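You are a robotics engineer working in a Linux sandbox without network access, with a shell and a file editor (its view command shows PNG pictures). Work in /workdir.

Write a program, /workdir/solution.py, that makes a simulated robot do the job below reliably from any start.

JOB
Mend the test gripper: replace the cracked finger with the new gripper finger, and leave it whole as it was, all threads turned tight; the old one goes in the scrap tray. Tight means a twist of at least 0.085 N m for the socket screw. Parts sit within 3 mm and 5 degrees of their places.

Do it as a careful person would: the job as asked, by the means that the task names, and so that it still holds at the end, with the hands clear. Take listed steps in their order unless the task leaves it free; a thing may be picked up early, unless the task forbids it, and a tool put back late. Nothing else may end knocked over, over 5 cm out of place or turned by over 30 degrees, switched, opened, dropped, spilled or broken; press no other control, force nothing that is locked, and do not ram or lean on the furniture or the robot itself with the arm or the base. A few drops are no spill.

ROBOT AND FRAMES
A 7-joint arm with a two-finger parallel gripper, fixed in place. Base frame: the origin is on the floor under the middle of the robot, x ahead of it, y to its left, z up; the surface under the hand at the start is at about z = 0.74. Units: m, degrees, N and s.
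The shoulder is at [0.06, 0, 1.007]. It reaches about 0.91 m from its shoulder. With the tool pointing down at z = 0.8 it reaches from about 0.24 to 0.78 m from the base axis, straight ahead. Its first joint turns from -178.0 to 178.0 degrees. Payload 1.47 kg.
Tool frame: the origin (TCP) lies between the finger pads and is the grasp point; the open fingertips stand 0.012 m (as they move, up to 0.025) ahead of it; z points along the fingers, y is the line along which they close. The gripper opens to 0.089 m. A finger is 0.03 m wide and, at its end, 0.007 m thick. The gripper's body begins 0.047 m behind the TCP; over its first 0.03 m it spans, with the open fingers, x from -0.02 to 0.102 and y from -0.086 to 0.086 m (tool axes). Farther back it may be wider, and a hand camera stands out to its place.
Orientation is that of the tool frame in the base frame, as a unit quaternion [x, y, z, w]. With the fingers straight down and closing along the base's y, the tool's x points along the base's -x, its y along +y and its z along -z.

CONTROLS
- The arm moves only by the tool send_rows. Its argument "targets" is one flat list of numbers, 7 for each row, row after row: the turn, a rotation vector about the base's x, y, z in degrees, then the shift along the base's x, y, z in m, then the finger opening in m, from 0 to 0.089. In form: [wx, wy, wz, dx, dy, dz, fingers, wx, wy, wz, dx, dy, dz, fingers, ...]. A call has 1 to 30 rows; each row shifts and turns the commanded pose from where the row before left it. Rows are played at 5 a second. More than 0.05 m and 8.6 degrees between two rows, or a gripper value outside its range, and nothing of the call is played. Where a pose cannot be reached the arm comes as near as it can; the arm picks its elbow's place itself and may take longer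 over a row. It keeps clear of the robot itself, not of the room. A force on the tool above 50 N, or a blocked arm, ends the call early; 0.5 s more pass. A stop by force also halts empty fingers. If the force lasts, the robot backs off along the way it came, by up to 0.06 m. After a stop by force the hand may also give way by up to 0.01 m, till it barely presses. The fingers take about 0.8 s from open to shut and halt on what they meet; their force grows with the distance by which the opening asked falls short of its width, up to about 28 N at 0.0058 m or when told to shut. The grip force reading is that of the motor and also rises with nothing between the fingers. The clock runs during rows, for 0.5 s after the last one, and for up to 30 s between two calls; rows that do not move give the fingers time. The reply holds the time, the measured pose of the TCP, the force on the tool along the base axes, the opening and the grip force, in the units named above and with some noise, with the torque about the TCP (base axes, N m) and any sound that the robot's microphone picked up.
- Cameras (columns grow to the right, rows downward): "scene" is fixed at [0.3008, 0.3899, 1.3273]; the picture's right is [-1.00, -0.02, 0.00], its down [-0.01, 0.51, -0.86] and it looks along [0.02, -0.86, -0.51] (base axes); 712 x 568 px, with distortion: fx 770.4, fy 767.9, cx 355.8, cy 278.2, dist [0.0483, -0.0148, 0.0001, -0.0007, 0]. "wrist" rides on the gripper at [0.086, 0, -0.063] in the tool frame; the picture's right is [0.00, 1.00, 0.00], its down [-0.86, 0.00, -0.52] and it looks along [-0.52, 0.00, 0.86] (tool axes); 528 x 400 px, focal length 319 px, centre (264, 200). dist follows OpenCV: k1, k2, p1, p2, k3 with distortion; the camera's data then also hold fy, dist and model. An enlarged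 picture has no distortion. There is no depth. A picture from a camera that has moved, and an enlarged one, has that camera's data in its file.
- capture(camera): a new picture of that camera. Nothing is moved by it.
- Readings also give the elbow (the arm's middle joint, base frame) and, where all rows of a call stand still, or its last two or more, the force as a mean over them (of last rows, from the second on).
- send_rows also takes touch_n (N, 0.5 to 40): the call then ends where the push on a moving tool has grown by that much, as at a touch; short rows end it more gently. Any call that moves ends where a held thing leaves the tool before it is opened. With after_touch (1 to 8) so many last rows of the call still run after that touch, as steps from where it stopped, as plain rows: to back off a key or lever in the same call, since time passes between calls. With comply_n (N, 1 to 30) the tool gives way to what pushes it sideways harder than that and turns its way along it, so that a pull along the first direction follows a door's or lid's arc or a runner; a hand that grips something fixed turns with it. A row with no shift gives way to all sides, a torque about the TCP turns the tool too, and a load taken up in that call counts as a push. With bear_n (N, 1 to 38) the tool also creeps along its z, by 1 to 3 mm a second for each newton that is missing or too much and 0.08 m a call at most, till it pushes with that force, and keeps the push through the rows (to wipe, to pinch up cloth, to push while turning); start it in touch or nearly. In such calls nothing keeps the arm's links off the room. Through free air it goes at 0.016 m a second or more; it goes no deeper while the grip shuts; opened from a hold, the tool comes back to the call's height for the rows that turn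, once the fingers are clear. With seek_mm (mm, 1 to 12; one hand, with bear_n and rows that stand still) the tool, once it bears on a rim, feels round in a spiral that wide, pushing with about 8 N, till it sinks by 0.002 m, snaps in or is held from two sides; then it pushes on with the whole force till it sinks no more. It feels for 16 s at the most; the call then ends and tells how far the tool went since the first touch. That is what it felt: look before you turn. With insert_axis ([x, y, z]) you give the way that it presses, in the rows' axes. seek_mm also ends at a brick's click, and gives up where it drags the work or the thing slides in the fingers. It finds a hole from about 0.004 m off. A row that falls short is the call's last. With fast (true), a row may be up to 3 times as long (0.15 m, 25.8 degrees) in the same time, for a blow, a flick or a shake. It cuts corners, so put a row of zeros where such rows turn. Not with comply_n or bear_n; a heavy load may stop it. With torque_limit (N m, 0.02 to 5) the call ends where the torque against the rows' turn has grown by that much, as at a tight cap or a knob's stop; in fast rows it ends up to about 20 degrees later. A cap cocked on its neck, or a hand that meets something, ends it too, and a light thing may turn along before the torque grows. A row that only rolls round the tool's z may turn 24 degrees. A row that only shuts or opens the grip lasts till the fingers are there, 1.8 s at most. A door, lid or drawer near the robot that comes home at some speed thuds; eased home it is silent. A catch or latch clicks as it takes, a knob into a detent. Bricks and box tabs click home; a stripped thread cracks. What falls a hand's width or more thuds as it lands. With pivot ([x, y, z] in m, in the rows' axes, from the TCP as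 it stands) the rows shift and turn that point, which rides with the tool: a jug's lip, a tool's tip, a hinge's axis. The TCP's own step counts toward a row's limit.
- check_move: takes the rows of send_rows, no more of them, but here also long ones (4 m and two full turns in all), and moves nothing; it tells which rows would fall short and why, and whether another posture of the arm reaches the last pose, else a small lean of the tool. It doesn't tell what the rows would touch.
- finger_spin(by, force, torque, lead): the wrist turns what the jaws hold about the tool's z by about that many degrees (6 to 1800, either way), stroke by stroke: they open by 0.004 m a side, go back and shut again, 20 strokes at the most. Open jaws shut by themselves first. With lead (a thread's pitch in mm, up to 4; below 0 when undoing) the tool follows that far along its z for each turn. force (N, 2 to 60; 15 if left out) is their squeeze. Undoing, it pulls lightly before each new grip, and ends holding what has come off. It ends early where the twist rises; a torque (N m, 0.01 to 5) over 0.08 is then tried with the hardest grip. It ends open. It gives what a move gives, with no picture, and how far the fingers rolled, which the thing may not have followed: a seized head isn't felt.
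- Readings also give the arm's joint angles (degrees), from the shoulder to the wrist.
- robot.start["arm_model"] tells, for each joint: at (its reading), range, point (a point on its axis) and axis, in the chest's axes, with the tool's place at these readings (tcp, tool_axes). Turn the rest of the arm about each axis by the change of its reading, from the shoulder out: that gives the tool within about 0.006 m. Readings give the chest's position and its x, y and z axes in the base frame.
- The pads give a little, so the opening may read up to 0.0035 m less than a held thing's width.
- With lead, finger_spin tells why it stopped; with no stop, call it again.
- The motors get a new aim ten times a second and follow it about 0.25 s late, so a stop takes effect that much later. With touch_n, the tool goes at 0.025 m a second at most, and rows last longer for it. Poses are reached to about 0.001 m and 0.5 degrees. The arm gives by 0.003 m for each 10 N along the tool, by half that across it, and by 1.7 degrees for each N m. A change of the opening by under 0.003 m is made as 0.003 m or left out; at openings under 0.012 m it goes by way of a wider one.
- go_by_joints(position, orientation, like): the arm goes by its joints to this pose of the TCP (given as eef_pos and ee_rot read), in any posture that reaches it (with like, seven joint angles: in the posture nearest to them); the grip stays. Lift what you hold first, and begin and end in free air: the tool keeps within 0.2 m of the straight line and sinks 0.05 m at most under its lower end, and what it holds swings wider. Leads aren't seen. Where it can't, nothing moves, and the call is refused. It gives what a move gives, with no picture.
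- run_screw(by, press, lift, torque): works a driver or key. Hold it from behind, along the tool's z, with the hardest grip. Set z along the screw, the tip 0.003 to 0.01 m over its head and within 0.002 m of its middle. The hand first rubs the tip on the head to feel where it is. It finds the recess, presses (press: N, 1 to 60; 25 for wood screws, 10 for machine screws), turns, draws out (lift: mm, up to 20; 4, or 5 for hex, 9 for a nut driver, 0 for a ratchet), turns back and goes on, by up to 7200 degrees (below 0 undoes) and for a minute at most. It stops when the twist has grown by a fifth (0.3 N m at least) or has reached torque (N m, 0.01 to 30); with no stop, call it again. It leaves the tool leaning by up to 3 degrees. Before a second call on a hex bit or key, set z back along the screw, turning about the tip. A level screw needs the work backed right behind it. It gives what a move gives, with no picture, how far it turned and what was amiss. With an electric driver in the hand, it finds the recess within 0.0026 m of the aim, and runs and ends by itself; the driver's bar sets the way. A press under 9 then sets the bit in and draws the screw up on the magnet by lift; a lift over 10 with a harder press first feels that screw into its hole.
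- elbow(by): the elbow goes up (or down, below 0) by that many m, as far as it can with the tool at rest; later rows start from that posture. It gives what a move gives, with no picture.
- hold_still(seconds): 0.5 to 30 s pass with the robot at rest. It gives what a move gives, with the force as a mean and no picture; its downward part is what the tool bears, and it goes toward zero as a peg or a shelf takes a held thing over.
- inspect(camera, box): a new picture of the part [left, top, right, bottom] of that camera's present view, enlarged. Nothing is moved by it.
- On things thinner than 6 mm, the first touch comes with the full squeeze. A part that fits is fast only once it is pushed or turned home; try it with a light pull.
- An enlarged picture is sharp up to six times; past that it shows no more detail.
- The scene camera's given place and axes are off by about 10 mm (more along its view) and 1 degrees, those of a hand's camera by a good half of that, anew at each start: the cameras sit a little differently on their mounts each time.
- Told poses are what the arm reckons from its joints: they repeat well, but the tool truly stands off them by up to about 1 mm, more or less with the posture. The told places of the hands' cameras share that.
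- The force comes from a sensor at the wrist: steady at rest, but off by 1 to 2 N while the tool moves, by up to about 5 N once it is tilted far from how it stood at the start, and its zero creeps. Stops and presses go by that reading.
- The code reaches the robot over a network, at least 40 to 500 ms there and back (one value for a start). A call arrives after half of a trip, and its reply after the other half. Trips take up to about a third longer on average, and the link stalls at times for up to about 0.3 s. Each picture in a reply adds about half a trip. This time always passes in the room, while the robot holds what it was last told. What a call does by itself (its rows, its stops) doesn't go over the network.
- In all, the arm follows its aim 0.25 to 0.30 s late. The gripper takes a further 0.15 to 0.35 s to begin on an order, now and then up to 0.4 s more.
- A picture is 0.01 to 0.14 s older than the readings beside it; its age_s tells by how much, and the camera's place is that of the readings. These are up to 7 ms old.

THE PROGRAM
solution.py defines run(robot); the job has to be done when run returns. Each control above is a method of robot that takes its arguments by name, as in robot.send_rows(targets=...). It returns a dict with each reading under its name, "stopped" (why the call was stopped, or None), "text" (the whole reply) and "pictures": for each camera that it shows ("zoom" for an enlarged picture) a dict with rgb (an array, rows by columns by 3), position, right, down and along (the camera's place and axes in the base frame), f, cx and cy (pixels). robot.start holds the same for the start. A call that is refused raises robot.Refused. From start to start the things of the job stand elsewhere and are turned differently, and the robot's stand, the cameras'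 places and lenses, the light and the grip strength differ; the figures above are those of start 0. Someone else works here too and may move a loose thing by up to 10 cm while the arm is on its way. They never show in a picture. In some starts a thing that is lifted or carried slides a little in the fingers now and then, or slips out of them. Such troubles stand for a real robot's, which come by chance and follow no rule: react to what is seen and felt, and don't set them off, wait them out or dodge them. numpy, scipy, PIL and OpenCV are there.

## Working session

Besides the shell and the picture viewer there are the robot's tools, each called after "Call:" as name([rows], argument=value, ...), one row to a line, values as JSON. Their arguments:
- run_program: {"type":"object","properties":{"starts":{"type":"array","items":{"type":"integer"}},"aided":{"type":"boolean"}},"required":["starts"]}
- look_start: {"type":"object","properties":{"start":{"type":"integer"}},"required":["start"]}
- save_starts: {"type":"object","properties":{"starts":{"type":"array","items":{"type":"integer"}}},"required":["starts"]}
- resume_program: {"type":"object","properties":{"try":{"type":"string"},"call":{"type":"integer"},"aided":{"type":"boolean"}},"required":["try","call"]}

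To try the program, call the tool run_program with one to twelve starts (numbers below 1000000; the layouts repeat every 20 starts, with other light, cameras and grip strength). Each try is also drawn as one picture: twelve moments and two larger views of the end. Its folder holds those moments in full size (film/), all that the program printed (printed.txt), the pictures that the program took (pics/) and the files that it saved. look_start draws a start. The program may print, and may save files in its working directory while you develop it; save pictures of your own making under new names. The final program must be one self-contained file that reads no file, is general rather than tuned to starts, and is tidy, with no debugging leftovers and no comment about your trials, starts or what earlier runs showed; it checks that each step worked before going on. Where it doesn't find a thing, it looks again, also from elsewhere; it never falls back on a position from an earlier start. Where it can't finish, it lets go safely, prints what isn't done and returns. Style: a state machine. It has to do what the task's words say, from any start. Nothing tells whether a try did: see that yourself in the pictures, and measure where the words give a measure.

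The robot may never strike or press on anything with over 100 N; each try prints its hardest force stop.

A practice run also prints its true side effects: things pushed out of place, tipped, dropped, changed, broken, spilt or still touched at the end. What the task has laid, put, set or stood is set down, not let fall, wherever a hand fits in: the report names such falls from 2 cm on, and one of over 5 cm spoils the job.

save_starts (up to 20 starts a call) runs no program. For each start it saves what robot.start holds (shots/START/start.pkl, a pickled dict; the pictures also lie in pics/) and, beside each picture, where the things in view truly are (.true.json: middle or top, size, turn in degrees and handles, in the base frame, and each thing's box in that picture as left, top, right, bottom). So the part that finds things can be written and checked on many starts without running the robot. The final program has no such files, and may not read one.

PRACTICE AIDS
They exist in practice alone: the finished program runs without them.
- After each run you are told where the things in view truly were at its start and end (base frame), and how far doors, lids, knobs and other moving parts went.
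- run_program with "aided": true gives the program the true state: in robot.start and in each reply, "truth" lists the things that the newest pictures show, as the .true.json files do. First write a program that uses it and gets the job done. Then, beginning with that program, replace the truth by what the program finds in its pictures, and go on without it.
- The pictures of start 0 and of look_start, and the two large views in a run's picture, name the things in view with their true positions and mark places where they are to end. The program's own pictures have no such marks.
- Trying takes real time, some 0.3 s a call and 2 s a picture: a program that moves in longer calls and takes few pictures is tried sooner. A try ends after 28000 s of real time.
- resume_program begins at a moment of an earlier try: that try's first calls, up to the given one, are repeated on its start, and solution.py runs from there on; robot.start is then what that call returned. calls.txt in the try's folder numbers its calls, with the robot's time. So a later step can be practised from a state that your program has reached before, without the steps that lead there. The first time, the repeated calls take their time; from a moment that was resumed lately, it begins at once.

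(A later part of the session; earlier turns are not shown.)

```bash
cd /workdir; cat src/j_job.py
```

```text
# ---------------------------------------------------------------- the job

# Where the lettering is in the tool frame, and the tool's heading (from straight out) and pitch.
CALIBRATION_VIEWS = (((0.04, 0, 0.12), 0, 10), ((0.04, 0.06, 0.12), 0, 10), ((0.04, -0.06, 0.12), 0, 10),
                     ((0, 0, 0.11), 85, 25), ((0, 0, 0.10), 85, 0), ((0, 0, 0.05), 0, 0),
                     ((0, 0, 0.09), -85, 0), ((0.04, 0.02, 0.11), -85, 25))
FINGER_SLIDES = list(product((-0.003, 0, 0.003), (0, 0.004, 0.008), (0, -6, 6)))
SHORT = 0.0025      # the new finger is set down this far from the channel's end stop


class Job(Workplace):
    """The state machine. Each state is a method that returns the next one; plan picks it from how things stand."""

    def run(self):
        state, troubles = self.find_gripper, Counter()
        for _ in range(400):
            name = state.__name__
            try:
                state = state()
                if name != "plan":
                    troubles[name] = self.misses = 0
            except (Trouble, self.robot.Refused) as trouble:
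                print(f"{name}: {trouble}")
                if isinstance(trouble, Dropped):
                    self.note_drop()
                troubles[name] += 4 if isinstance(trouble, Bumped) else 1
                self.misses += 1
                state = None if troubles[name] > 9 else self.plan if self.old.pose else state
            if state is None:
                break
        self.clear_hand()
        print("\n".join(f"not done: {what}" for what in self.left_to_do()) or "done")

    def note_drop(self):
        thing = self.held
        thing.lose(self.held_pose().p)
        if thing.fall is SCREW_FALL:
            thing.place = "slipped"
        self.held = self.arm.held_width = None

    def plan(self):
        if self.held and self.misses % 5 == 4:
            return self.put_down
        if self.held is self.key:
            if self.arm.held_width == HANDLE_WIDTH and self.misses < 2 and self.screws_that_are("seated", "started"):
                return self.undo if self.screws_that_are("seated") else self.tighten
            return self.stow_key
        if self.held:
            return {self.old: self.scrap_old, self.new: self.fit_new}.get(self.held, self.insert_screw)
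        if self.first_that_is("slipped"):
            return self.empty_hand
        if abs(self.arm.upper_arm) > 70:
            return self.unwind
        if self.first_that_is("unknown"):
            return self.check_thing
        if self.first_that_is("astray"):
            return self.fetch_new if self.first_that_is("astray") is self.new else self.fetch_stray
        if self.new.place == "bench" and not self.handy(self.fitting(FINGER_WIDTH + PLAY, self.new), self.new.pose):
            return self.turn_new
        if self.screws_that_are("seated", "started"):
            return self.take_key
        if self.screws_that_are("free"):
            return self.take_screw
        if self.old.place == "channel":
            return self.take_old
        return self.take_new if self.new.place == "bench" else self.finish

    def first_that_is(self, place):
        return first(self.things, lambda thing: thing.place == place)

    def left_to_do(self):
        goals = [(self.old, "tray", "is not in the scrap tray"), (self.new, "channel", "is not fitted"),
                 *((screw, "tight", "is not tight in the new finger") for screw in self.screws.values()),
                 (self.key, "block", "is not back in its block")]
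        return [f"{thing.name} {words}" for thing, place, words in goals if thing.place != place]

    def unwind(self):
        high = Pose(self.frame(-0.03, -0.03, 0.25), tool_down(self.frame.yaw))
        self.spread(OPEN)
        self.arm.shift(max(0.0, high.p[2] - self.arm.pose.p[2]) * UP + (high.p - self.arm.pose.p) * [0.4, 0.4, 0])
        self.arm.unwind(high)
        return self.plan

    # ---- getting to know the bench

    def find_gripper(self):
        scene = View(self.robot.capture(camera="scene")["pictures"]["scene"])
        rough, score = search([scene], GRIPPER_MARKS, [0.3, 0], 0.8, 0.012)
        if score < 0.35:
            self.arm.unwind(Pose(turn(UP, 25) @ self.arm.pose.p, tool_down(self.arm.bearing(self.arm.pose.p) + 25)))
            raise Trouble("the test gripper is not to be seen")
        self.arm.unwind(Pose(rough(-0.05, 0, 0.34), tool_down(rough.yaw)))
        self.arm.move(Pose(rough(-0.05, 0, 0.31), tool_down(rough.yaw, 28)))
        self.gripper.pose, score = search([self.look()], GRIPPER_MARKS, rough.p, 0.15, 0.006)
        if score < 0.45:
            raise Trouble("the test gripper is not where it seemed")
        self.leaflet.pose = self.frame
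        return self.calibrate

    def calibrate(self):
        """Works out how the hand's camera sits, from views of the lettering on the test gripper."""
        lettering, views = Pose(self.frame(0.052, 0.034, 0.052), self.frame.R), []
        for ahead, yaw, pitch in CALIBRATION_VIEWS:
            self.travel(holding(lettering.p, ahead, self.arm.bearing(lettering.p) + yaw, pitch))
            views.append(self.look())
        self.eye.error, lettering, misfit = fit_mount(views, lettering)
        self.gripper.pose = Pose.flat(lettering(-0.052, -0.034, 0) * [1, 1, 0] + BENCH * UP, self.frame.yaw)
        if misfit > 0.0008:
            raise Trouble("the views of the lettering do not agree")
        return self.survey

    def survey(self):
        self.earlier = views = self.overview()
        plate, share = self.fit_flat(views, self.gripper.shape, self.frame, 0.005)
        if share < 0.4:
            raise Trouble("the test gripper's plate cannot be made out")
        self.gripper.pose = Pose(self.frame.p, plate.R)
        for thing in (self.tray, self.block, self.new):
            self.find(thing, views)
        self.see_leaflet(views)
        hops = box((-0.003, 0, 0.003), (-0.003, 0, 0.003), [0])
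        from_each_side = np.mean([[self.fit_screw(x, [view], hops, 2, 0.002).p for x in HOLES]
                                  for view in self.screw_views()], axis=1)
        middle = from_each_side.mean(0)
        self.eye.error[3:] += (middle - from_each_side[-1]) @ self.eye.pose.R
        self.gripper.pose = Pose([*middle[:2], BENCH], self.frame.R)
        self.old.pose = self.seat
        for x, screw in self.screws.items():
            screw.pose = self.screw_seat(x)
        return self.plan

    def screw_seat(self, x):
        return Pose(self.frame(x, 0, SEAT - SCREW_LENGTH - BENCH), self.frame.R)

    def screw_views(self):
        """Close views of the screws in the test gripper, from either side."""
        middle, views = self.frame(0, 0, SEAT - BENCH), []
        for side in self.arm.sides():
            self.travel(holding(middle, (0, 0, 0.13), self.frame.yaw + 90 * side))
            views.append(self.look(middle, 0.06))
        return views

    def fit_screw(self, x, views, hops, axes, reach):
        """Fits a screw's head along the first two or all three axes, starting from some places near its seat."""
        places = [lambda d, hop=hop: self.screw_seat(x).shifted(hop + d @ np.eye(axes, 3)) for hop in hops]
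        pose, share = fit_best(views, screw_shape()[:1], places, axes, reach)
        if share < 0.5:
            if self.old.pose:
                self.screws[x].lose()
            raise Trouble(f"{self.screws[x].name} cannot be made out")
        return pose

    def measure_screws(self):
        """Finds where the screws in the test gripper are; gives how far each stands above its seat."""
        views, present = self.screw_views(), self.screws_that_are("seated", "free", "started", "tight")
        for x in present:
            self.screws[x].pose = self.fit_screw(x, views, box([0], [0], np.linspace(0, FREE, 5)), 3, 0.0012)
        return {x: self.screws[x].pose.p[2] - self.screw_seat(x).p[2] for x in present}

    # ---- the key

    def tipped(self, pose, hold, fits):
        """An upright pose of the key, tipped towards the robot by as little as lets a hold reach it, or None."""
        axis = turn(UP, self.arm.bearing(pose.p) - 90)[:, 0]
        poses = (Pose(pose.p, turn(axis, tilt) @ pose.R) for tilt in range(0, 13, 2))
        return first(poses, lambda pose: fits(pose * hold.inverse()))

    def stow_pose(self, hold):
        """An upright pose of the key in its block that a hold reaches, or None.

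        Held by the handle, the key goes in as it stood; held by the shaft, as nearly so as the arm allows.
        """
        def swing(pose):
            return abs(wrap((pose * hold.inverse()).yaw - self.arm.bearing(rest.p)) + self.arm.wrist)

        def possible(pose):
            return (all(self.tipped(pose.shifted(z * UP), hold, fits) for z in (0.002, 0.016, 0.037, 0.045))
                    and first(handle_grips(pose, 0), lambda grip: fits(grip, grip.shifted(0.04 * UP))))

        fits, rest = self.fitting(HANDLE_WIDTH + PLAY, self.key), self.key_at_rest()
        skews = [0] if abs(hold.R[1, 1]) > 0.7 else sorted(range(90, -91, -15), key=abs)
        poses = [pose for skew in skews
                 for pose in sorted((Pose.flat(rest.p, rest.yaw + skew + flip) for flip in (0, 180)), key=swing)]
        return first(poses, possible)

    def take_key(self):
        def grip():
            fits, grips = self.fitting(HANDLE_WIDTH + PLAY, self.key), handle_grips(self.key.pose, self.frame.yaw)
            return sure(first(grips, lambda pose: fits(pose, pose.shifted(0.05 * UP))))

        if self.screws_that_are("started") or any(screw.fumbles for screw in self.screws.values()):
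            self.measure_screws()
        self.spread(OPEN)
        self.travel(grip().shifted(0.05 * UP))
        self.confirm(self.block, (0, 0, BLOCK_TOP), 0.15)
        self.see_standing_key(self.key_at_rest().p, BLOCK_TOP - KEY_REST)
        self.take(self.key, grip(), HANDLE_WIDTH)
        self.arm.shift(self.key.pose.R[:, 2] * 0.036, step=0.01)
        return self.plan

    def undo(self):
        return self.drive(UNDO, Driver.undo, "seated", "free")

    def tighten(self):
        return self.drive(DO_UP, Driver.do_up, "started", "tight")

    def drive(self, sense, run_through, before, after):
        driver = Driver(self, self.screws[self.screws_that_are(before)[0]], sense)
        driver.enter()
        if run_through(driver):
            driver.screw.place = after
        self.see_key_lean()
        self.arm.shift(0.015 * UP, step=0.005)
        return self.plan

    def stow_key(self):
        def over(height):
            return sure(self.tipped(rest.shifted(height * UP), self.hold, fits))

        depth, by_handle = BLOCK_TOP - KEY_REST, self.arm.held_width == HANDLE_WIDTH
        rest, fits = sure(self.stow_pose(self.hold)), self.fitting(HANDLE_WIDTH + PLAY, self.key)
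        if by_handle:
            self.travel(self.tool_for(over(0.045).shifted(-0.016 * self.block.pose.R[:, 0])))
            self.confirm(self.block, (0, 0, BLOCK_TOP), 0.15)
            self.see_held_key()
            rest = Pose(self.key_at_rest().p, rest.R)
        mouth = over(depth + HOVER).shifted(-HOVER * UP)
        self.travel(self.tool_for(mouth.shifted(HOVER * UP)))
        if not self.sink(mouth, 0.007, 7 if by_handle else 19):
            self.arm.shift(0.012 * UP)
            if not by_handle:
                self.put_down()
            raise Trouble("the key did not go into its block")
        aside = (self.held_pose().p - mouth.p) * [1, 1, 0]
        self.arm.move(*(self.tool_for(over(z).shifted(aside)) for z in (0.016, 0.002)), step=0.003, touch=5)
        self.release(rest)
        return self.plan

    # ---- the screws

    def take_screw(self):
        self.glance()
        for x, rise in self.measure_screws().items():
            if rise < FREE * 0.3:
                self.screws[x].place = "seated"
                raise Trouble(f"{self.screws[x].name} is still in its thread")
        x = self.screws_that_are("free")[0]
        screw = self.screws[x]
        self.take(screw, screw_grip(self.seat, x).shifted((screw.pose.p - self.seat(x, 0, 0)) * [1, 1, 0]), HEAD_WIDTH)
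        self.lift(0.016, "seated")
        return self.plan

    def hole_of(self, screw):
        return first(self.screws, lambda x: self.screws[x] is screw)

    def mouth_for(self, screw, hold):
        """The pose in which a screw enters its hole in the new finger from a hold, or None."""
        upright = hold.R[2, 2] < -0.999
        fits = self.fitting(HEAD_WIDTH, screw, *[self.new] * int(upright), room=ROOM / 2)
        ahead = self.new.pose.yaw - hold.inverse().yaw
        poses = [Pose.flat(self.new.pose(self.hole_of(screw), 0, TANG), ahead + skew)
                 for skew in ((0, 180) if upright else sorted(range(-180, 180, 15), key=abs))]
        return first(poses, lambda pose: fits(*(pose.shifted(z * UP) * hold.inverse() for z in (-0.007, 0.03))))

    def insert_screw(self):
        screw, upright = self.held, self.hold.R[2, 2] < -0.999
        mouth = sure(self.mouth_for(screw, self.hold))
        aside = [self.tool_for(mouth.shifted(self.new.pose.R @ [-0.005, y, z]))
                 for z, y in product((0.024, 0.04), (-0.025, 0.025))]
        self.travel(first(aside, self.fitting(HEAD_WIDTH)) or aside[-1])
        self.confirm(self.new, (-0.02, 0, TANG), 0.13)
        self.see_held_screw(0.001 if upright and not self.misses else 0.008)
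        mouth = sure(self.mouth_for(screw, self.hold))
        self.travel(self.tool_for(mouth.shifted((HOVER + 0.011) * UP)))
        if not self.sink(mouth, TANG, 7 if upright else 13):
            self.arm.shift(0.012 * UP)
            raise Trouble(f"{screw.name} did not go into the new finger")
        self.confirm(self.new, (-0.02, 0, TANG), 0.13, measure=False)
        self.release(mouth.shifted(-TANG * UP))
        return self.plan

    def see_held_screw(self, play):
        """Measures the held screw. One camera cannot tell an offset from a slide; beyond `play` it is a slide."""
        view = self.eye.look(self.held_pose().p, 0.04)
        offsets = [(x, 0, 0) for x in (0, -0.003, 0.003, -0.006, 0.006) if abs(x) < play + 0.003]
        seen = self.fit_held([view], self.slid(offsets), (0.05, 20), 0.003)
        eye = self.arm.pose.local(view.pose.p)
        share = (np.clip(seen.p[0], self.hold.p[0] - play, self.hold.p[0] + play) - eye[0]) / (seen.p - eye)[0]
        self.hold = Pose((eye + share * (seen.p - eye)) * [1, 0, 1], self.hold.R)

    # ---- the fingers

    def take_old(self):
        self.glance()
        self.take(self.old, finger_grip(self.seat), FINGER_WIDTH)
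        self.lift(0.015)
        return self.plan

    def tray_pose(self, hold):
        """A pose of the cracked finger in the tray that a hold reaches, or None."""
        fits = self.fitting(FINGER_WIDTH + PLAY, self.tray)
        yaw = self.frame.yaw + wrap(self.tray.pose.yaw - self.frame.yaw, 180)
        poses = [self.old.lying(self.tray.pose(0, 0, 0.003), yaw + flip, roll)
                 for roll, flip in product((0, 90, 180, 270), (0, 180))]
        poses.sort(key=lambda pose: abs(wrap((pose * hold.inverse()).yaw - self.frame.yaw)))
        return first(poses, lambda pose: abs((pose * hold.inverse()).R[2, 1]) < 0.3
                     and fits(*(pose.shifted(z * UP) * hold.inverse() for z in (0, 0.05))))

    def scrap_old(self):
        self.travel(self.tool_for(sure(self.tray_pose(self.hold)).shifted(0.045 * UP)))
        self.confirm(self.tray, (0, 0, 0.02), 0.25)
        self.lay(sure(self.tray_pose(self.hold)))
        return self.plan

    @staticmethod
    def handy(fits, finger):
        """Whether the new finger, lying so, can be given its screws, by a leaning hand too, and be picked up."""
        grips = [finger_grip(finger), finger_grip(finger).shifted(0.06 * UP), *(screw_grip(finger, x) for x in HOLES)]
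        leaning = ([holding(finger(x, 0, 0.023), (-0.011, 0, 0.021), finger.yaw + skew, -17) for x in HOLES]
                   for skew in (0, -30, 30, -60, 60))
        return standing(finger, 5) and fits(*grips) and any(fits(*poses) for poses in leaning)

    def turn_new(self):
        """Lays the new finger where it is handy."""
        grip, _, _ = sure(next(self.access(self.new)(finger_grips(self.new.pose)), None))
        self.travel(grip.shifted(0.05 * UP))
        self.confirm(self.new, (-0.03, 0, TANG), 0.17)
        fits = self.fitting(FINGER_WIDTH + PLAY, self.new)
        self.lay_anew(self.new, finger_grips(self.new.pose), partial(self.handy, fits))
        return self.plan

    def take_new(self):
        self.glance()
        self.travel(finger_grip(self.new.pose).shifted(0.06 * UP))
        self.confirm(self.new, (-0.03, 0, TANG), 0.17)
        self.take(self.new, finger_grip(self.new.pose), FINGER_WIDTH)
        self.lift(0.015)
        return self.plan

    def fit_new(self):
        self.new.shape = finger_shape("blue", HOLES, hang=FREE)
        self.travel(self.tool_for(Pose(self.seat(-0.01, -0.05, 0.02), self.seat.R)))
        views = [self.eye.look(), self.eye.look(self.held_pose().p, 0.09)]
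        hold = self.fit_held(views, self.slid(FINGER_SLIDES), (0.05, 0.05), 0.003)
        if np.abs(hold(self.new.corners) - self.hold(self.new.corners)).max() > 0.0025:
            self.hold = Pose(hold.p * [1, 0, 1], hold.R)
        above = Pose(self.seat(-SHORT, 0, FREE + HOVER), self.seat.R)
        self.travel(self.tool_for(above))
        self.settle(above)
        self.press_home()
        return self.plan

    def press_home(self):
        """Lowers the held new finger short of the end stop, works it into its channel, slides it home and lets go."""
        def press(force, sways):
            rows = [(np.zeros(3), self.seat.R[:, 1] * 0.0006 * sway) for sway in sways]
            self.arm.play(rows, bear_n=force, insert_axis=[0, 0, -1])

        self.arm.shift(-(FREE + HOVER + 0.006) * UP, step=0.003, touch=3)
        press(5, np.repeat([1, -1, -1, 1, 1, -1], 3))
        press(10, [0] * 6)
        press(1, [0] * 8)
        if self.held_pose().p[2] > self.seat.p[2] + 0.012:
            self.arm.shift(0.01 * UP)
            raise Trouble("the new finger did not go into its channel")
        self.arm.shift(0.008 * self.seat.R[:, 0], step=0.001, touch=7)
        self.new.shape = finger_shape("blue", self.screws_that_are("new finger"))
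        self.release(self.seat)

    # ---- checking what has been set down, and fetching what has fallen

    def check_thing(self):
        """Finds a thing that has left the hand, and names its place."""
        thing = self.first_that_is("unknown")
        self.locate(thing)
        name_place = {self.key: self.key_place, self.old: self.old_place, self.new: self.new_place}
        thing.place = name_place.get(thing, self.screw_place)(thing)
        return self.plan

    def key_place(self, key):
        rest = self.key_at_rest()
        skew = wrap(key.pose.yaw - rest.yaw, 180)
        if standing(key.pose, 15) and np.linalg.norm(key.pose.p - rest.p) < 0.015 and abs(skew) < 20:
            key.pose = Pose.flat(rest.p, rest.yaw + skew)
            return "block"
        return "astray"

    def old_place(self, old):
        corners = self.tray.pose.local(old.pose(old.corners))
        return "tray" if np.all(np.abs(corners[:, :2]) < (0.078, 0.053)) and corners[:, 2].mean() < 0.025 else "astray"

    def new_place(self, new):
        """A finger that has been handled may have lost its screws, so those are checked next."""
        new.shape = finger_shape("blue")
        for x in self.screws_that_are("new finger"):
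            self.screws[x].pose = new.pose * Pose.flat([x, 0, 0], 0)
            self.screws[x].lose()
        off_seat = new.pose(new.corners) - self.seat(new.corners)
        if np.abs(off_seat).max() < 0.0025 and off_seat[:, 2].max() < 0.0015:
            new.pose = self.seat
            return "channel"
        if standing(new.pose, 4) and new.pose.p[2] < BENCH + 0.0025:
            new.pose = Pose.flat([*new.pose.p[:2], BENCH], new.pose.yaw)
            return "bench"
        return "astray"

    def screw_place(self, screw):
        def inside(finger):
            head = finger.pose.local(screw.pose(0, 0, SCREW_LENGTH - HEAD / 2))
            upright = finger.pose.R[:, 2] @ screw.pose.R[:, 2] > 0.9
            return upright and np.hypot(head[0] - x, head[1]) < 0.006 and head[2] < TANG + SCREW_LENGTH - HEAD - 0.001

        x = self.hole_of(screw)
        if self.old.place == "channel" and inside(self.old):
            return "free"
        if not inside(self.new):
            return "astray"
        if self.new.place == "channel":
            return "started"
        screw.pose, self.new.shape = None, finger_shape("blue", self.screws_that_are("new finger") + [x])
        return "new finger"

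    def empty_hand(self):
        """A screw that has slipped may still lie on top of the shut pads, so they open close over a free spot."""
        screw = self.first_that_is("slipped")
        way_up, fits = self.way_up(screw), self.fitting(HEAD_WIDTH + SNUG, screw)
        spots = self.free_spots(screw, way_up)
        spots.sort(key=lambda spot: not way_up(screw.lying(*spot[:2], -spot[2])))
        tools = (holding(point, (0, 0, FINGERTIP), yaw + side) for point, yaw, _ in spots for side in (90, -90))
        tool = sure(first(tools, fits))
        self.travel(tool.shifted(0.015 * UP))
        self.arm.shift(-0.02 * UP, step=0.003, touch=3)
        self.arm.shift(0.002 * UP)
        self.arm.open(HEAD_WIDTH + 0.003)
        self.robot.hold_still(seconds=1.0)
        self.arm.open(HEAD_WIDTH + SNUG)
        self.arm.shift(0.03 * UP)
        screw.lose(tool.p)
        return self.plan

    def way_up(self, thing):
        """Gives a function that finds for a stray thing's pose a grip from which it can go on to its place, or None."""
        grips, goal = {self.old: (finger_grips, self.tray_pose), self.key: (raising_key_grips, self.stow_pose)}.get(
            thing, (raising_screw_grips, partial(self.mouth_for, thing)))
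        access = self.access(thing)
        return lambda pose: first(access(grips(pose)), lambda grip: goal(grip[0].inverse() * pose))

    def fetch_new(self):
        """Presses the new finger home if it is nearly in its channel, else lays it on the bench the right way up."""
        new, fits = self.new, self.fitting(FINGER_WIDTH + PLAY, self.new)
        askew = np.linalg.norm(turn_between(new.pose.R, self.seat.R))
        if np.linalg.norm(new.pose.p - self.seat.p) < 0.007 and askew < 15:
            self.take(new, finger_grip(self.seat).shifted(0.003 * UP), FINGER_WIDTH)
            lifted = self.arm.aim.shifted(0.004 * UP)
            self.arm.move(lifted, lifted.shifted(-(SHORT + 0.001) * self.seat.R[:, 0]))
            self.press_home()
        elif standing(new.pose, 135):
            self.lay_anew(new, finger_grips(new.pose), partial(self.handy, fits))
        else:
            self.lay_anew(new, finger_grips(new.pose), lambda rest: standing(rest, 135) and fits(finger_grip(rest)))
        return self.plan

    def fetch_stray(self):
        """Picks up a thing that lies astray. If no grip on it is of use, it is first laid so that there is one."""
        thing = self.first_that_is("astray")
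        if thing is not self.old and not standing(thing.pose, 45):
            thing.pose = levelled(thing.pose)
        way_up = self.way_up(thing)
        grip = way_up(thing.pose) if thing.fumbles < 2 else None
        if grip:
            self.take(thing, *grip)
            self.lift(0.015)
        else:
            thing.pose = thing.pose if thing is self.old else levelled(thing.pose)
            grips = {self.old: finger_grips, self.key: moving_key_grips}.get(thing, moving_screw_grips)
            self.lay_anew(thing, grips(thing.pose), way_up)
        return self.plan

    def lay_anew(self, thing, candidates, good):
        """Moves a thing to a free spot where it lies `good`. Each fumble passes over some of the grips."""
        grips, spots = list(self.access(thing)(candidates)), self.free_spots(thing, good)
        skip = 3 * thing.fumbles % max(1, len(grips))
        for grip in grips[skip:] + grips[:skip]:
            poses = self.laying(thing, grip[0].inverse() * thing.pose, grip[1], spots)
            if poses:
                self.take(thing, *grip)
                self.lift(0.015)
                return self.lay(*poses)
        self.push_out(thing, candidates)
        raise Trouble(f"the hand could not get at {thing.name}")

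    def strokes(self, thing, grips):
        """Strokes (start, way) of the shut fingertips that push a thing to where one of some grips gets at it."""
        def leads_out(way):
            return (all(skyline.headroom(corners + share * way) > -0.002 for share in shares[2:])
                    and self.on_bench(corners + 2 * way)
                    and any(access([(pose.shifted(0.7 * way), width) for pose, width in grips])))

        corners, skyline, access = thing.pose(thing.corners), Skyline(self.others(thing), 0), self.access(thing)
        top = corners[corners[:, 2] > corners[:, 2].max() - 0.0015].mean(0)
        fits, shares = self.fitting(SHUT, thing, room=ROOM / 2), np.linspace(0, 1, 9)
        ways = [length * turn(UP, yaw)[:, 0] for length, yaw in product((0.03, 0.06), range(0, 360, 15))]
        heights = [z for z in BENCH + np.array([0.002, 0.007, 0.016]) if z < top[2] - 0.0015]
        for z, way in product(heights, filter(leads_out, ways)):
            back = (((top - corners) @ unit(way)).max() + 0.01) * unit(way)
            way = back + way - 0.012 * unit(way)
            tools = (holding([*(top - back)[:2], z], (x, 0, FINGERTIP), heading(way) + side)
                     for x, side in product((0, -0.012, 0.012), (90, -90)))
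            start = first(tools, lambda tool: fits(*(tool.shifted(share * way) for share in shares)))
            if start:
                yield start, way

    def push_out(self, thing, grips):
        """Pushes a thing into the open, if there is a way. Each fumble passes over some of the strokes."""
        strokes = list(islice(self.strokes(thing, grips), 8))
        if strokes:
            start, way = strokes[3 * thing.fumbles % len(strokes)]
            thing.fumbles += 1
            self.spread(SHUT)
            self.travel(start.shifted(0.025 * UP))
            self.arm.settle(start.shifted(0.02 * UP))
            self.arm.move(start, step=0.003, touch=3)
            self.arm.shift(way, step=0.003, touch=8)
            self.arm.shift(0.025 * UP)
            thing.lose(start.p + way)

    def put_down(self):
        """Lays the held thing on a free spot, from where it can be taken in a new hold."""
        if self.held.fall is SCREW_FALL:
            self.hold = levelled(self.hold, up=[1, 0, 0])
        self.lay(*sure(self.laying(self.held, self.hold, self.arm.held_width, self.free_spots(self.held))))
        return self.plan

    # ---- the end

    def finish(self):
        for x, rise in self.measure_screws().items():
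            if rise > 0.0012:
                self.screws[x].place = "started"
                raise Trouble(f"{self.screws[x].name} is not down on its seat")

    def clear_hand(self):
        """Sets down whatever the hand still holds, and raises it."""
        try:
            if self.held:
                self.put_down()
            self.arm.shift(0.03 * UP)
            if self.frame:
                self.travel(Pose(self.frame(-0.08, 0, 0.28), tool_down(self.frame.yaw)))
        except (Trouble, self.robot.Refused) as trouble:
            print(f"clear_hand: {trouble}")
            if self.held and not isinstance(trouble, Dropped):
                self.arm.shift(-0.2 * UP, step=0.005, touch=3)
                self.release(self.held_pose())


def run(robot):
    Job(robot).run()
```

```bash
cd /workdir; cat dev/fore.py; echo ------; cat dev/t28.py; echo -----; cat dev/ed.py; echo ----; cat dev/build.sh; echo ----; cat dev/dry.py; ls; ls runs | tail -30
```

```text
# forearm corner's distance to the wall side, at the ends of calls
import json,pickle,sys,glob
exec(open('/workdir/solution.py').read().split('# ====')[0])
class Rb: start=pickle.load(open('/workdir/shots/0/start.pkl','rb'))
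arm=Arm(Rb)
def corner(angles):
    link,axes=Pose(np.zeros(3),np.eye(3)),[]
    for (point,axis,zero),angle in zip(arm.joints,angles):
        axes.append((link(point),link.R@axis)); s=turn(axis,angle-zero); link=link*Pose(point-s@point,s)
    e=axes[3][0]; p,a=axes[4]; return p+a*((e-p)@a),e,axes[5][0]
if __name__=='__main__':
  rows=[]
  for d in sum((sorted(glob.glob(f'/workdir/runs/{p}_*')) for p in sys.argv[1:]),[]):
    try: F=Pose(*pickle.load(open(d+'/meta.pkl','rb'))['looks'][-1]['frame'])
    except Exception: continue
    best=[]
    for l in open(d+'/log.jsonl'):
        e=json.loads(l); r=e['reply']
        if 'joint angles' in r:
            c,el,w=map(F.local,corner(r['joint angles'])); blocked='blocked' in (r['stopped'] or '')
            row=(round(c[1],3),d[14:],e['n'],e['tag'],np.round(c,2).tolist(),'elb',round(el[1],2),'wr',round(w[1],2),'q3',r['joint angles'][2],'BLOCKED '+r['stopped'][38:60] if blocked else '')
            if blocked: print(*row)
            best.append(row)
    rows.append(min(best))
  rows.sort(); print(np.round(np.percentile([r[0] for r in rows],[5,10,25,50,75]),3))
  for r in rows[:12]: print(*r)
------
src=open('/workdir/dev/dry.py').read().rsplit('for n in',1)[0]; exec(src)
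import io,contextlib
with contextlib.redirect_stdout(io.StringIO()): j,bot=dry(15,'take_new')
m=pickle.load(open('/workdir/runs/036_start115/meta.pkl','rb')); F=Pose(*m['looks'][-1]['frame'])
new=j.new; new.pose=j.frame*F.inverse()*Pose(*[f for f in m['fits'] if f['n']==322][-1]['pose']); new.place='astray'
print(np.round(j.frame.local(j.block.pose.p),3),j.block.pose.yaw-j.frame.yaw,np.round(j.frame.local(new.pose(new.corners)).min(0),4))
g=finger_grips(new.pose); print(len(list(j.access(new)(g))))
sk=Skyline(j.others(new),0.002); hand=cloud(hand_shape(0.027))
print([(round(sk.headroom(p(hand))*1000),int(j.arm.reaches(p))) for p,_ in g])
print(len(list(j.strokes(new,g))))
fits=j.fitting(FINGER_WIDTH+PLAY,new); print(len(j.free_spots(new,partial(j.handy,fits))))
-----
def sub(p,a,b,n=1):
    s=open(p).read(); assert s.count(a)>=1,(p,a); s=s.replace(a,b) if n==0 else s.replace(a,b,n); open(p,'w').write(s)
def between(p,a,b,new):
    s=open(p).read(); i=s.index(a); j=s.index(b,i) if b else len(s); open(p,'w').write(s[:i]+new+s[j:])
def append(p,new): open(p,'a').write(new)
A,B,D,E,F,G,H,I,J=('/workdir/src/'+x+'.py' for x in('a_head','b_base','d_fit','e_shapes','f_find','g_arm','h_place','i_key','j_job'))
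----
#!/bin/bash
# build.sh [final]
cd /workdir
python3 - "$1" <<'P'
import glob,sys
s='\n\n'.join(open(f).read().strip('\n')+'\n' for f in sorted(glob.glob('src/*.py')))
if sys.argv[1]!='final': s+=open('dev/tail.py').read()
open('solution.py','w').write(s); compile(s,'solution.py','exec'); print(len(s.split('\n')),'lines')
P
----
# kinematic dry run: vision and touch are stubbed; checks the flow, reach and clearances for all layouts
exec(open('/workdir/dev/off.py').read())
import traceback
def truth(s):
    T={}
    for f in glob.glob(f'/workdir/shots/{s}/pics/*.true.json'):
        for t in json.load(open(f))['things']: T.setdefault(t['name'],[]).append(t)
    return T
KEYS={1:None,4:(0.1476,-0.1394,-89.7),6:(0.05,-0.16,-80),9:(0.1,-0.17,-90),10:(0.05,-0.16,-90),12:(0.05,-0.16,-90),16:(0.084,-0.163,-94),19:(0.1,-0.16,-90)}
LEAF={1:(.296,-.054,12),15:(.325,.079,-8),17:(.302,.01,5),19:(.322,.015,4),2:(.327,.04,0),6:(.245,.017,-1),4:(.341,.083,1),5:(.262,-.061,2),9:(.257,-.067,-14),3:(.273,.101,3),7:(.277,.124,-8),8:(.303,-.034,0),10:(.239,-.063,-11),12:(.296,.074,15),14:(.277,.084,0),0:(.247,.119,4),11:(.26,0,0),13:(.26,0,0),16:(.26,0,0),18:(.26,0,0)}
class Bot:
    class Refused(Exception): pass
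    def __init__(s,n):
        s.start=pickle.load(open(f'/workdir/shots/{n}/start.pkl','rb')); s.P=Pose(s.start['eef_pos'],Rotation.from_quat(s.start['ee_rot']).as_matrix()); s.gap=0.089; s.t=0; s.bad=[]; s.free=True; s.tq=0
    def reply(s,stop=None):
        q=s.job.arm.posture(s.P) if not s.free else None
        w=q[6] if q is not None else wrap(s.job.arm.bearing(s.P.p)-s.P.yaw)
        return {'eef_pos':s.P.p,'ee_rot':Rotation.from_matrix(s.P.R).as_quat(),'ft_force':[0,0,0],'wrist_torque':[0,0,s.tq],'finger_gap':s.gap,'joint angles':[0]*6+[w],'stopped':stop,'elbow':np.array([0.06,0,1.3]),'text':''}
    def go_by_joints(s,position,orientation,like): s.P=Pose(position,Rotation.from_quat(orientation).as_matrix()); s.free=False; return s.reply()
    def elbow(s,by): return s.reply()
    def capture(s,camera): return {'pictures':s.start['pictures']}
    def send_rows(s,targets,pivot=None,**k):
        rows=np.reshape(targets,(-1,7)); assert 1<=len(rows)<=30; s.t+=len(rows)*0.2+1.1; j=s.job; stop=None; s.tq=0
        piv=s.P.p+pivot if pivot else None
        for r in rows:
            roll=np.linalg.norm(np.cross(r[:3],s.P.R[:,2]))<0.1 and not r[3:6].any()
            assert np.linalg.norm(r[:3])<=(24.01 if roll else 8.6) and np.linalg.norm(r[3:6])<=0.05,r
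            R=Rotation.from_rotvec(r[:3],degrees=True).as_matrix(); s.P=Pose((s.P.p if piv is None else piv+R@(s.P.p-piv))+r[3:6],R@s.P.R)
            if not s.free and not roll:
                q=j.arm.posture(s.P)
                if q is None or q[5]<5 or abs(q[6])>176: s.bad.append((s.tag,np.round(j.frame.local(s.P.p),3).tolist() if j.frame else 0,None if q is None else np.round(q[4:]).tolist(),'yaw',round(wrap(s.P.yaw-j.arm.bearing(s.P.p))),'z',np.round(s.P.R[:,2]@turn(UP,j.arm.bearing(s.P.p)),2).tolist(),'r',round(np.hypot(*(s.P.p-j.arm.shoulder)[:2]),3),'w',round(np.linalg.norm(s.P(0,0,-WRIST_BACK)-j.arm.shoulder),3),len(s.bad)))
        s.gap=rows[-1,6] or s.width
        if 'bear_n' in k and pivot: s.P=s.P.shifted(UP*(s.drv.top[2]-SOCKET-j.held_pose().p[2]+j.arm.pose.p[2]-s.P.p[2]))
        if k.get('torque_limit')==0.12 and not pivot and s.drv.turned>1700: stop='asked'; s.tq=0.25
        return s.reply(stop)
def dry(n,upto=None):
    T=truth(n); F=true_fixture(T); bot=Bot(n); j=bot.job=Job(bot); j.gripper.pose=j.leaflet.pose=F
    t=T['gripper finger'][0]; P=Pose.flat([*t['centre'][:2],BENCH],t['yaw']+90); NF=Pose(P(0.037,-0.003,0),P.R)
    if 'hex key' in T: k=T['hex key'][0]; B=Pose.flat([*k['centre'][:2],BENCH],k['yaw']); B=Pose(B(-KEY_HOLE,0,0),B.R)
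    else: B=F*Pose.flat([*KEYS[n][:2],0],KEYS[n][2])
    G=globals()
    def search(views,marks,around,*a):
        m=marks[0][0]
        if marks is GRIPPER_MARKS: return F,1
        if m=='red' and len(views)==1: return Pose.flat(around,j.key.pose.yaw),1
        return {'blue':NF,'cream':B,'red':F*Pose.flat([-0.021,0.204,0],0)}[m],1
    G['search']=search
    def fit(views,parts,place,count,*a):
        return place(np.zeros(count)),1
    G['fit_shape']=fit; G['fit_best']=lambda v,p,pl,*a:fit(v,p,pl[len(pl)//2] if len(pl)!=27 else pl[10],*a); G['fit_mount']=lambda v,g:(np.zeros(6),g,0)
    j.fit_screw=lambda x,*a: j.screw_seat(x).shifted(FREE*(j.screws[x].place in('free','started'))*UP)
    class V: pass
    def look(at=None,width=None): v=V(); v.screens=[]; v.pose=j.eye.pose; return v
    j.eye.look=look
    grasp=j.grasp
    def g(thing,width):
        bot.width=width; grasp(thing,width)
    j.grasp=g
    def leaf(views):
        c,y=LEAF[n][:2],LEAF[n][2]; L=Pose.flat([*c,0],y); pts=L(np.array([[-0.0965,v,0] for v in np.arange(-0.21,0.211,0.005)]))
        fr=[min([0.22]+[p[0] for p in pts if abs(p[1]-v)<0.04]) for v in np.linspace(-0.27,0.27,10)]
        j.leaflet.shape=leaflet_shape(np.maximum(fr,max(0.16,F.local(B.p)[0]+0.06)))
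    j.see_leaflet=leaf
    j.see_held_key=j.see_key_lean=lambda:None
    def gauge(yaw):
        j.travel(j.tool_for(Pose.flat(j.frame(-0.04,-0.068,0.068),yaw))); j.travel(j.tool_for(Pose.flat(j.frame(0,0,0.06),yaw)))
    j.gauge_key=gauge
    def locate(thing):
        j.spread(OPEN)
        for side in sorted((1,-1),key=lambda side:side*j.arm.wrist): j.view_from(side,thing.pose(thing.fall.middle),0.1)
    j.locate=locate
    class D(Driver0):
        def __init__(s,*a): super().__init__(*a); bot.drv=s
    G['Driver']=D; seq=[]
    state=j.find_gripper
    try:
        while state:
            if state.__name__==upto: return j,bot
            bot.tag=state.__name__; state=state()
            if bot.tag!='plan': seq.append(bot.tag)
            if bot.tag=='take_key': seq.append(f"<{np.degrees(np.arcsin(j.hold.R[0,2])):.0f},{wrap(j.arm.pose.yaw-F.yaw):.0f}>")
            if bot.tag=='turn_new': seq.append(f"<{np.round(F.local(j.new.pose.p),2)[:2]},{wrap(j.new.pose.yaw-F.yaw):.0f}>")
            if len(seq)>60: break
    except Trouble as e: seq.append(f'!! {bot.tag} {e}')
    except Exception: print(traceback.format_exc()[-600:])
    print(n,f't{bot.t:.0f}',' '.join(x for x in seq if x[0] in '<!' or x in('finish','turn_new','give_up')),j.left_to_do(),len(bot.bad),bot.bad[:3])
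Driver0=Driver
for n in map(int,sys.argv[1:]) if sys.argv[1:] else range(20): dry(n)
__pycache__
dev
pics
runs
shots
solution.py
src
start0
029_start99
030_start100
030_start102
030_start103
030_start104
030_start105
030_start106
030_start107
030_start108
030_start109
030_start110
030_start122
030_start124
031_start103
032_start103
033_start103
034_start103
035_start103
036_start103
036_start107
036_start112
036_start115
036_start122
036_start125
036_start45
036_start5
036_start65
036_start96
036_start97
036_start98
```

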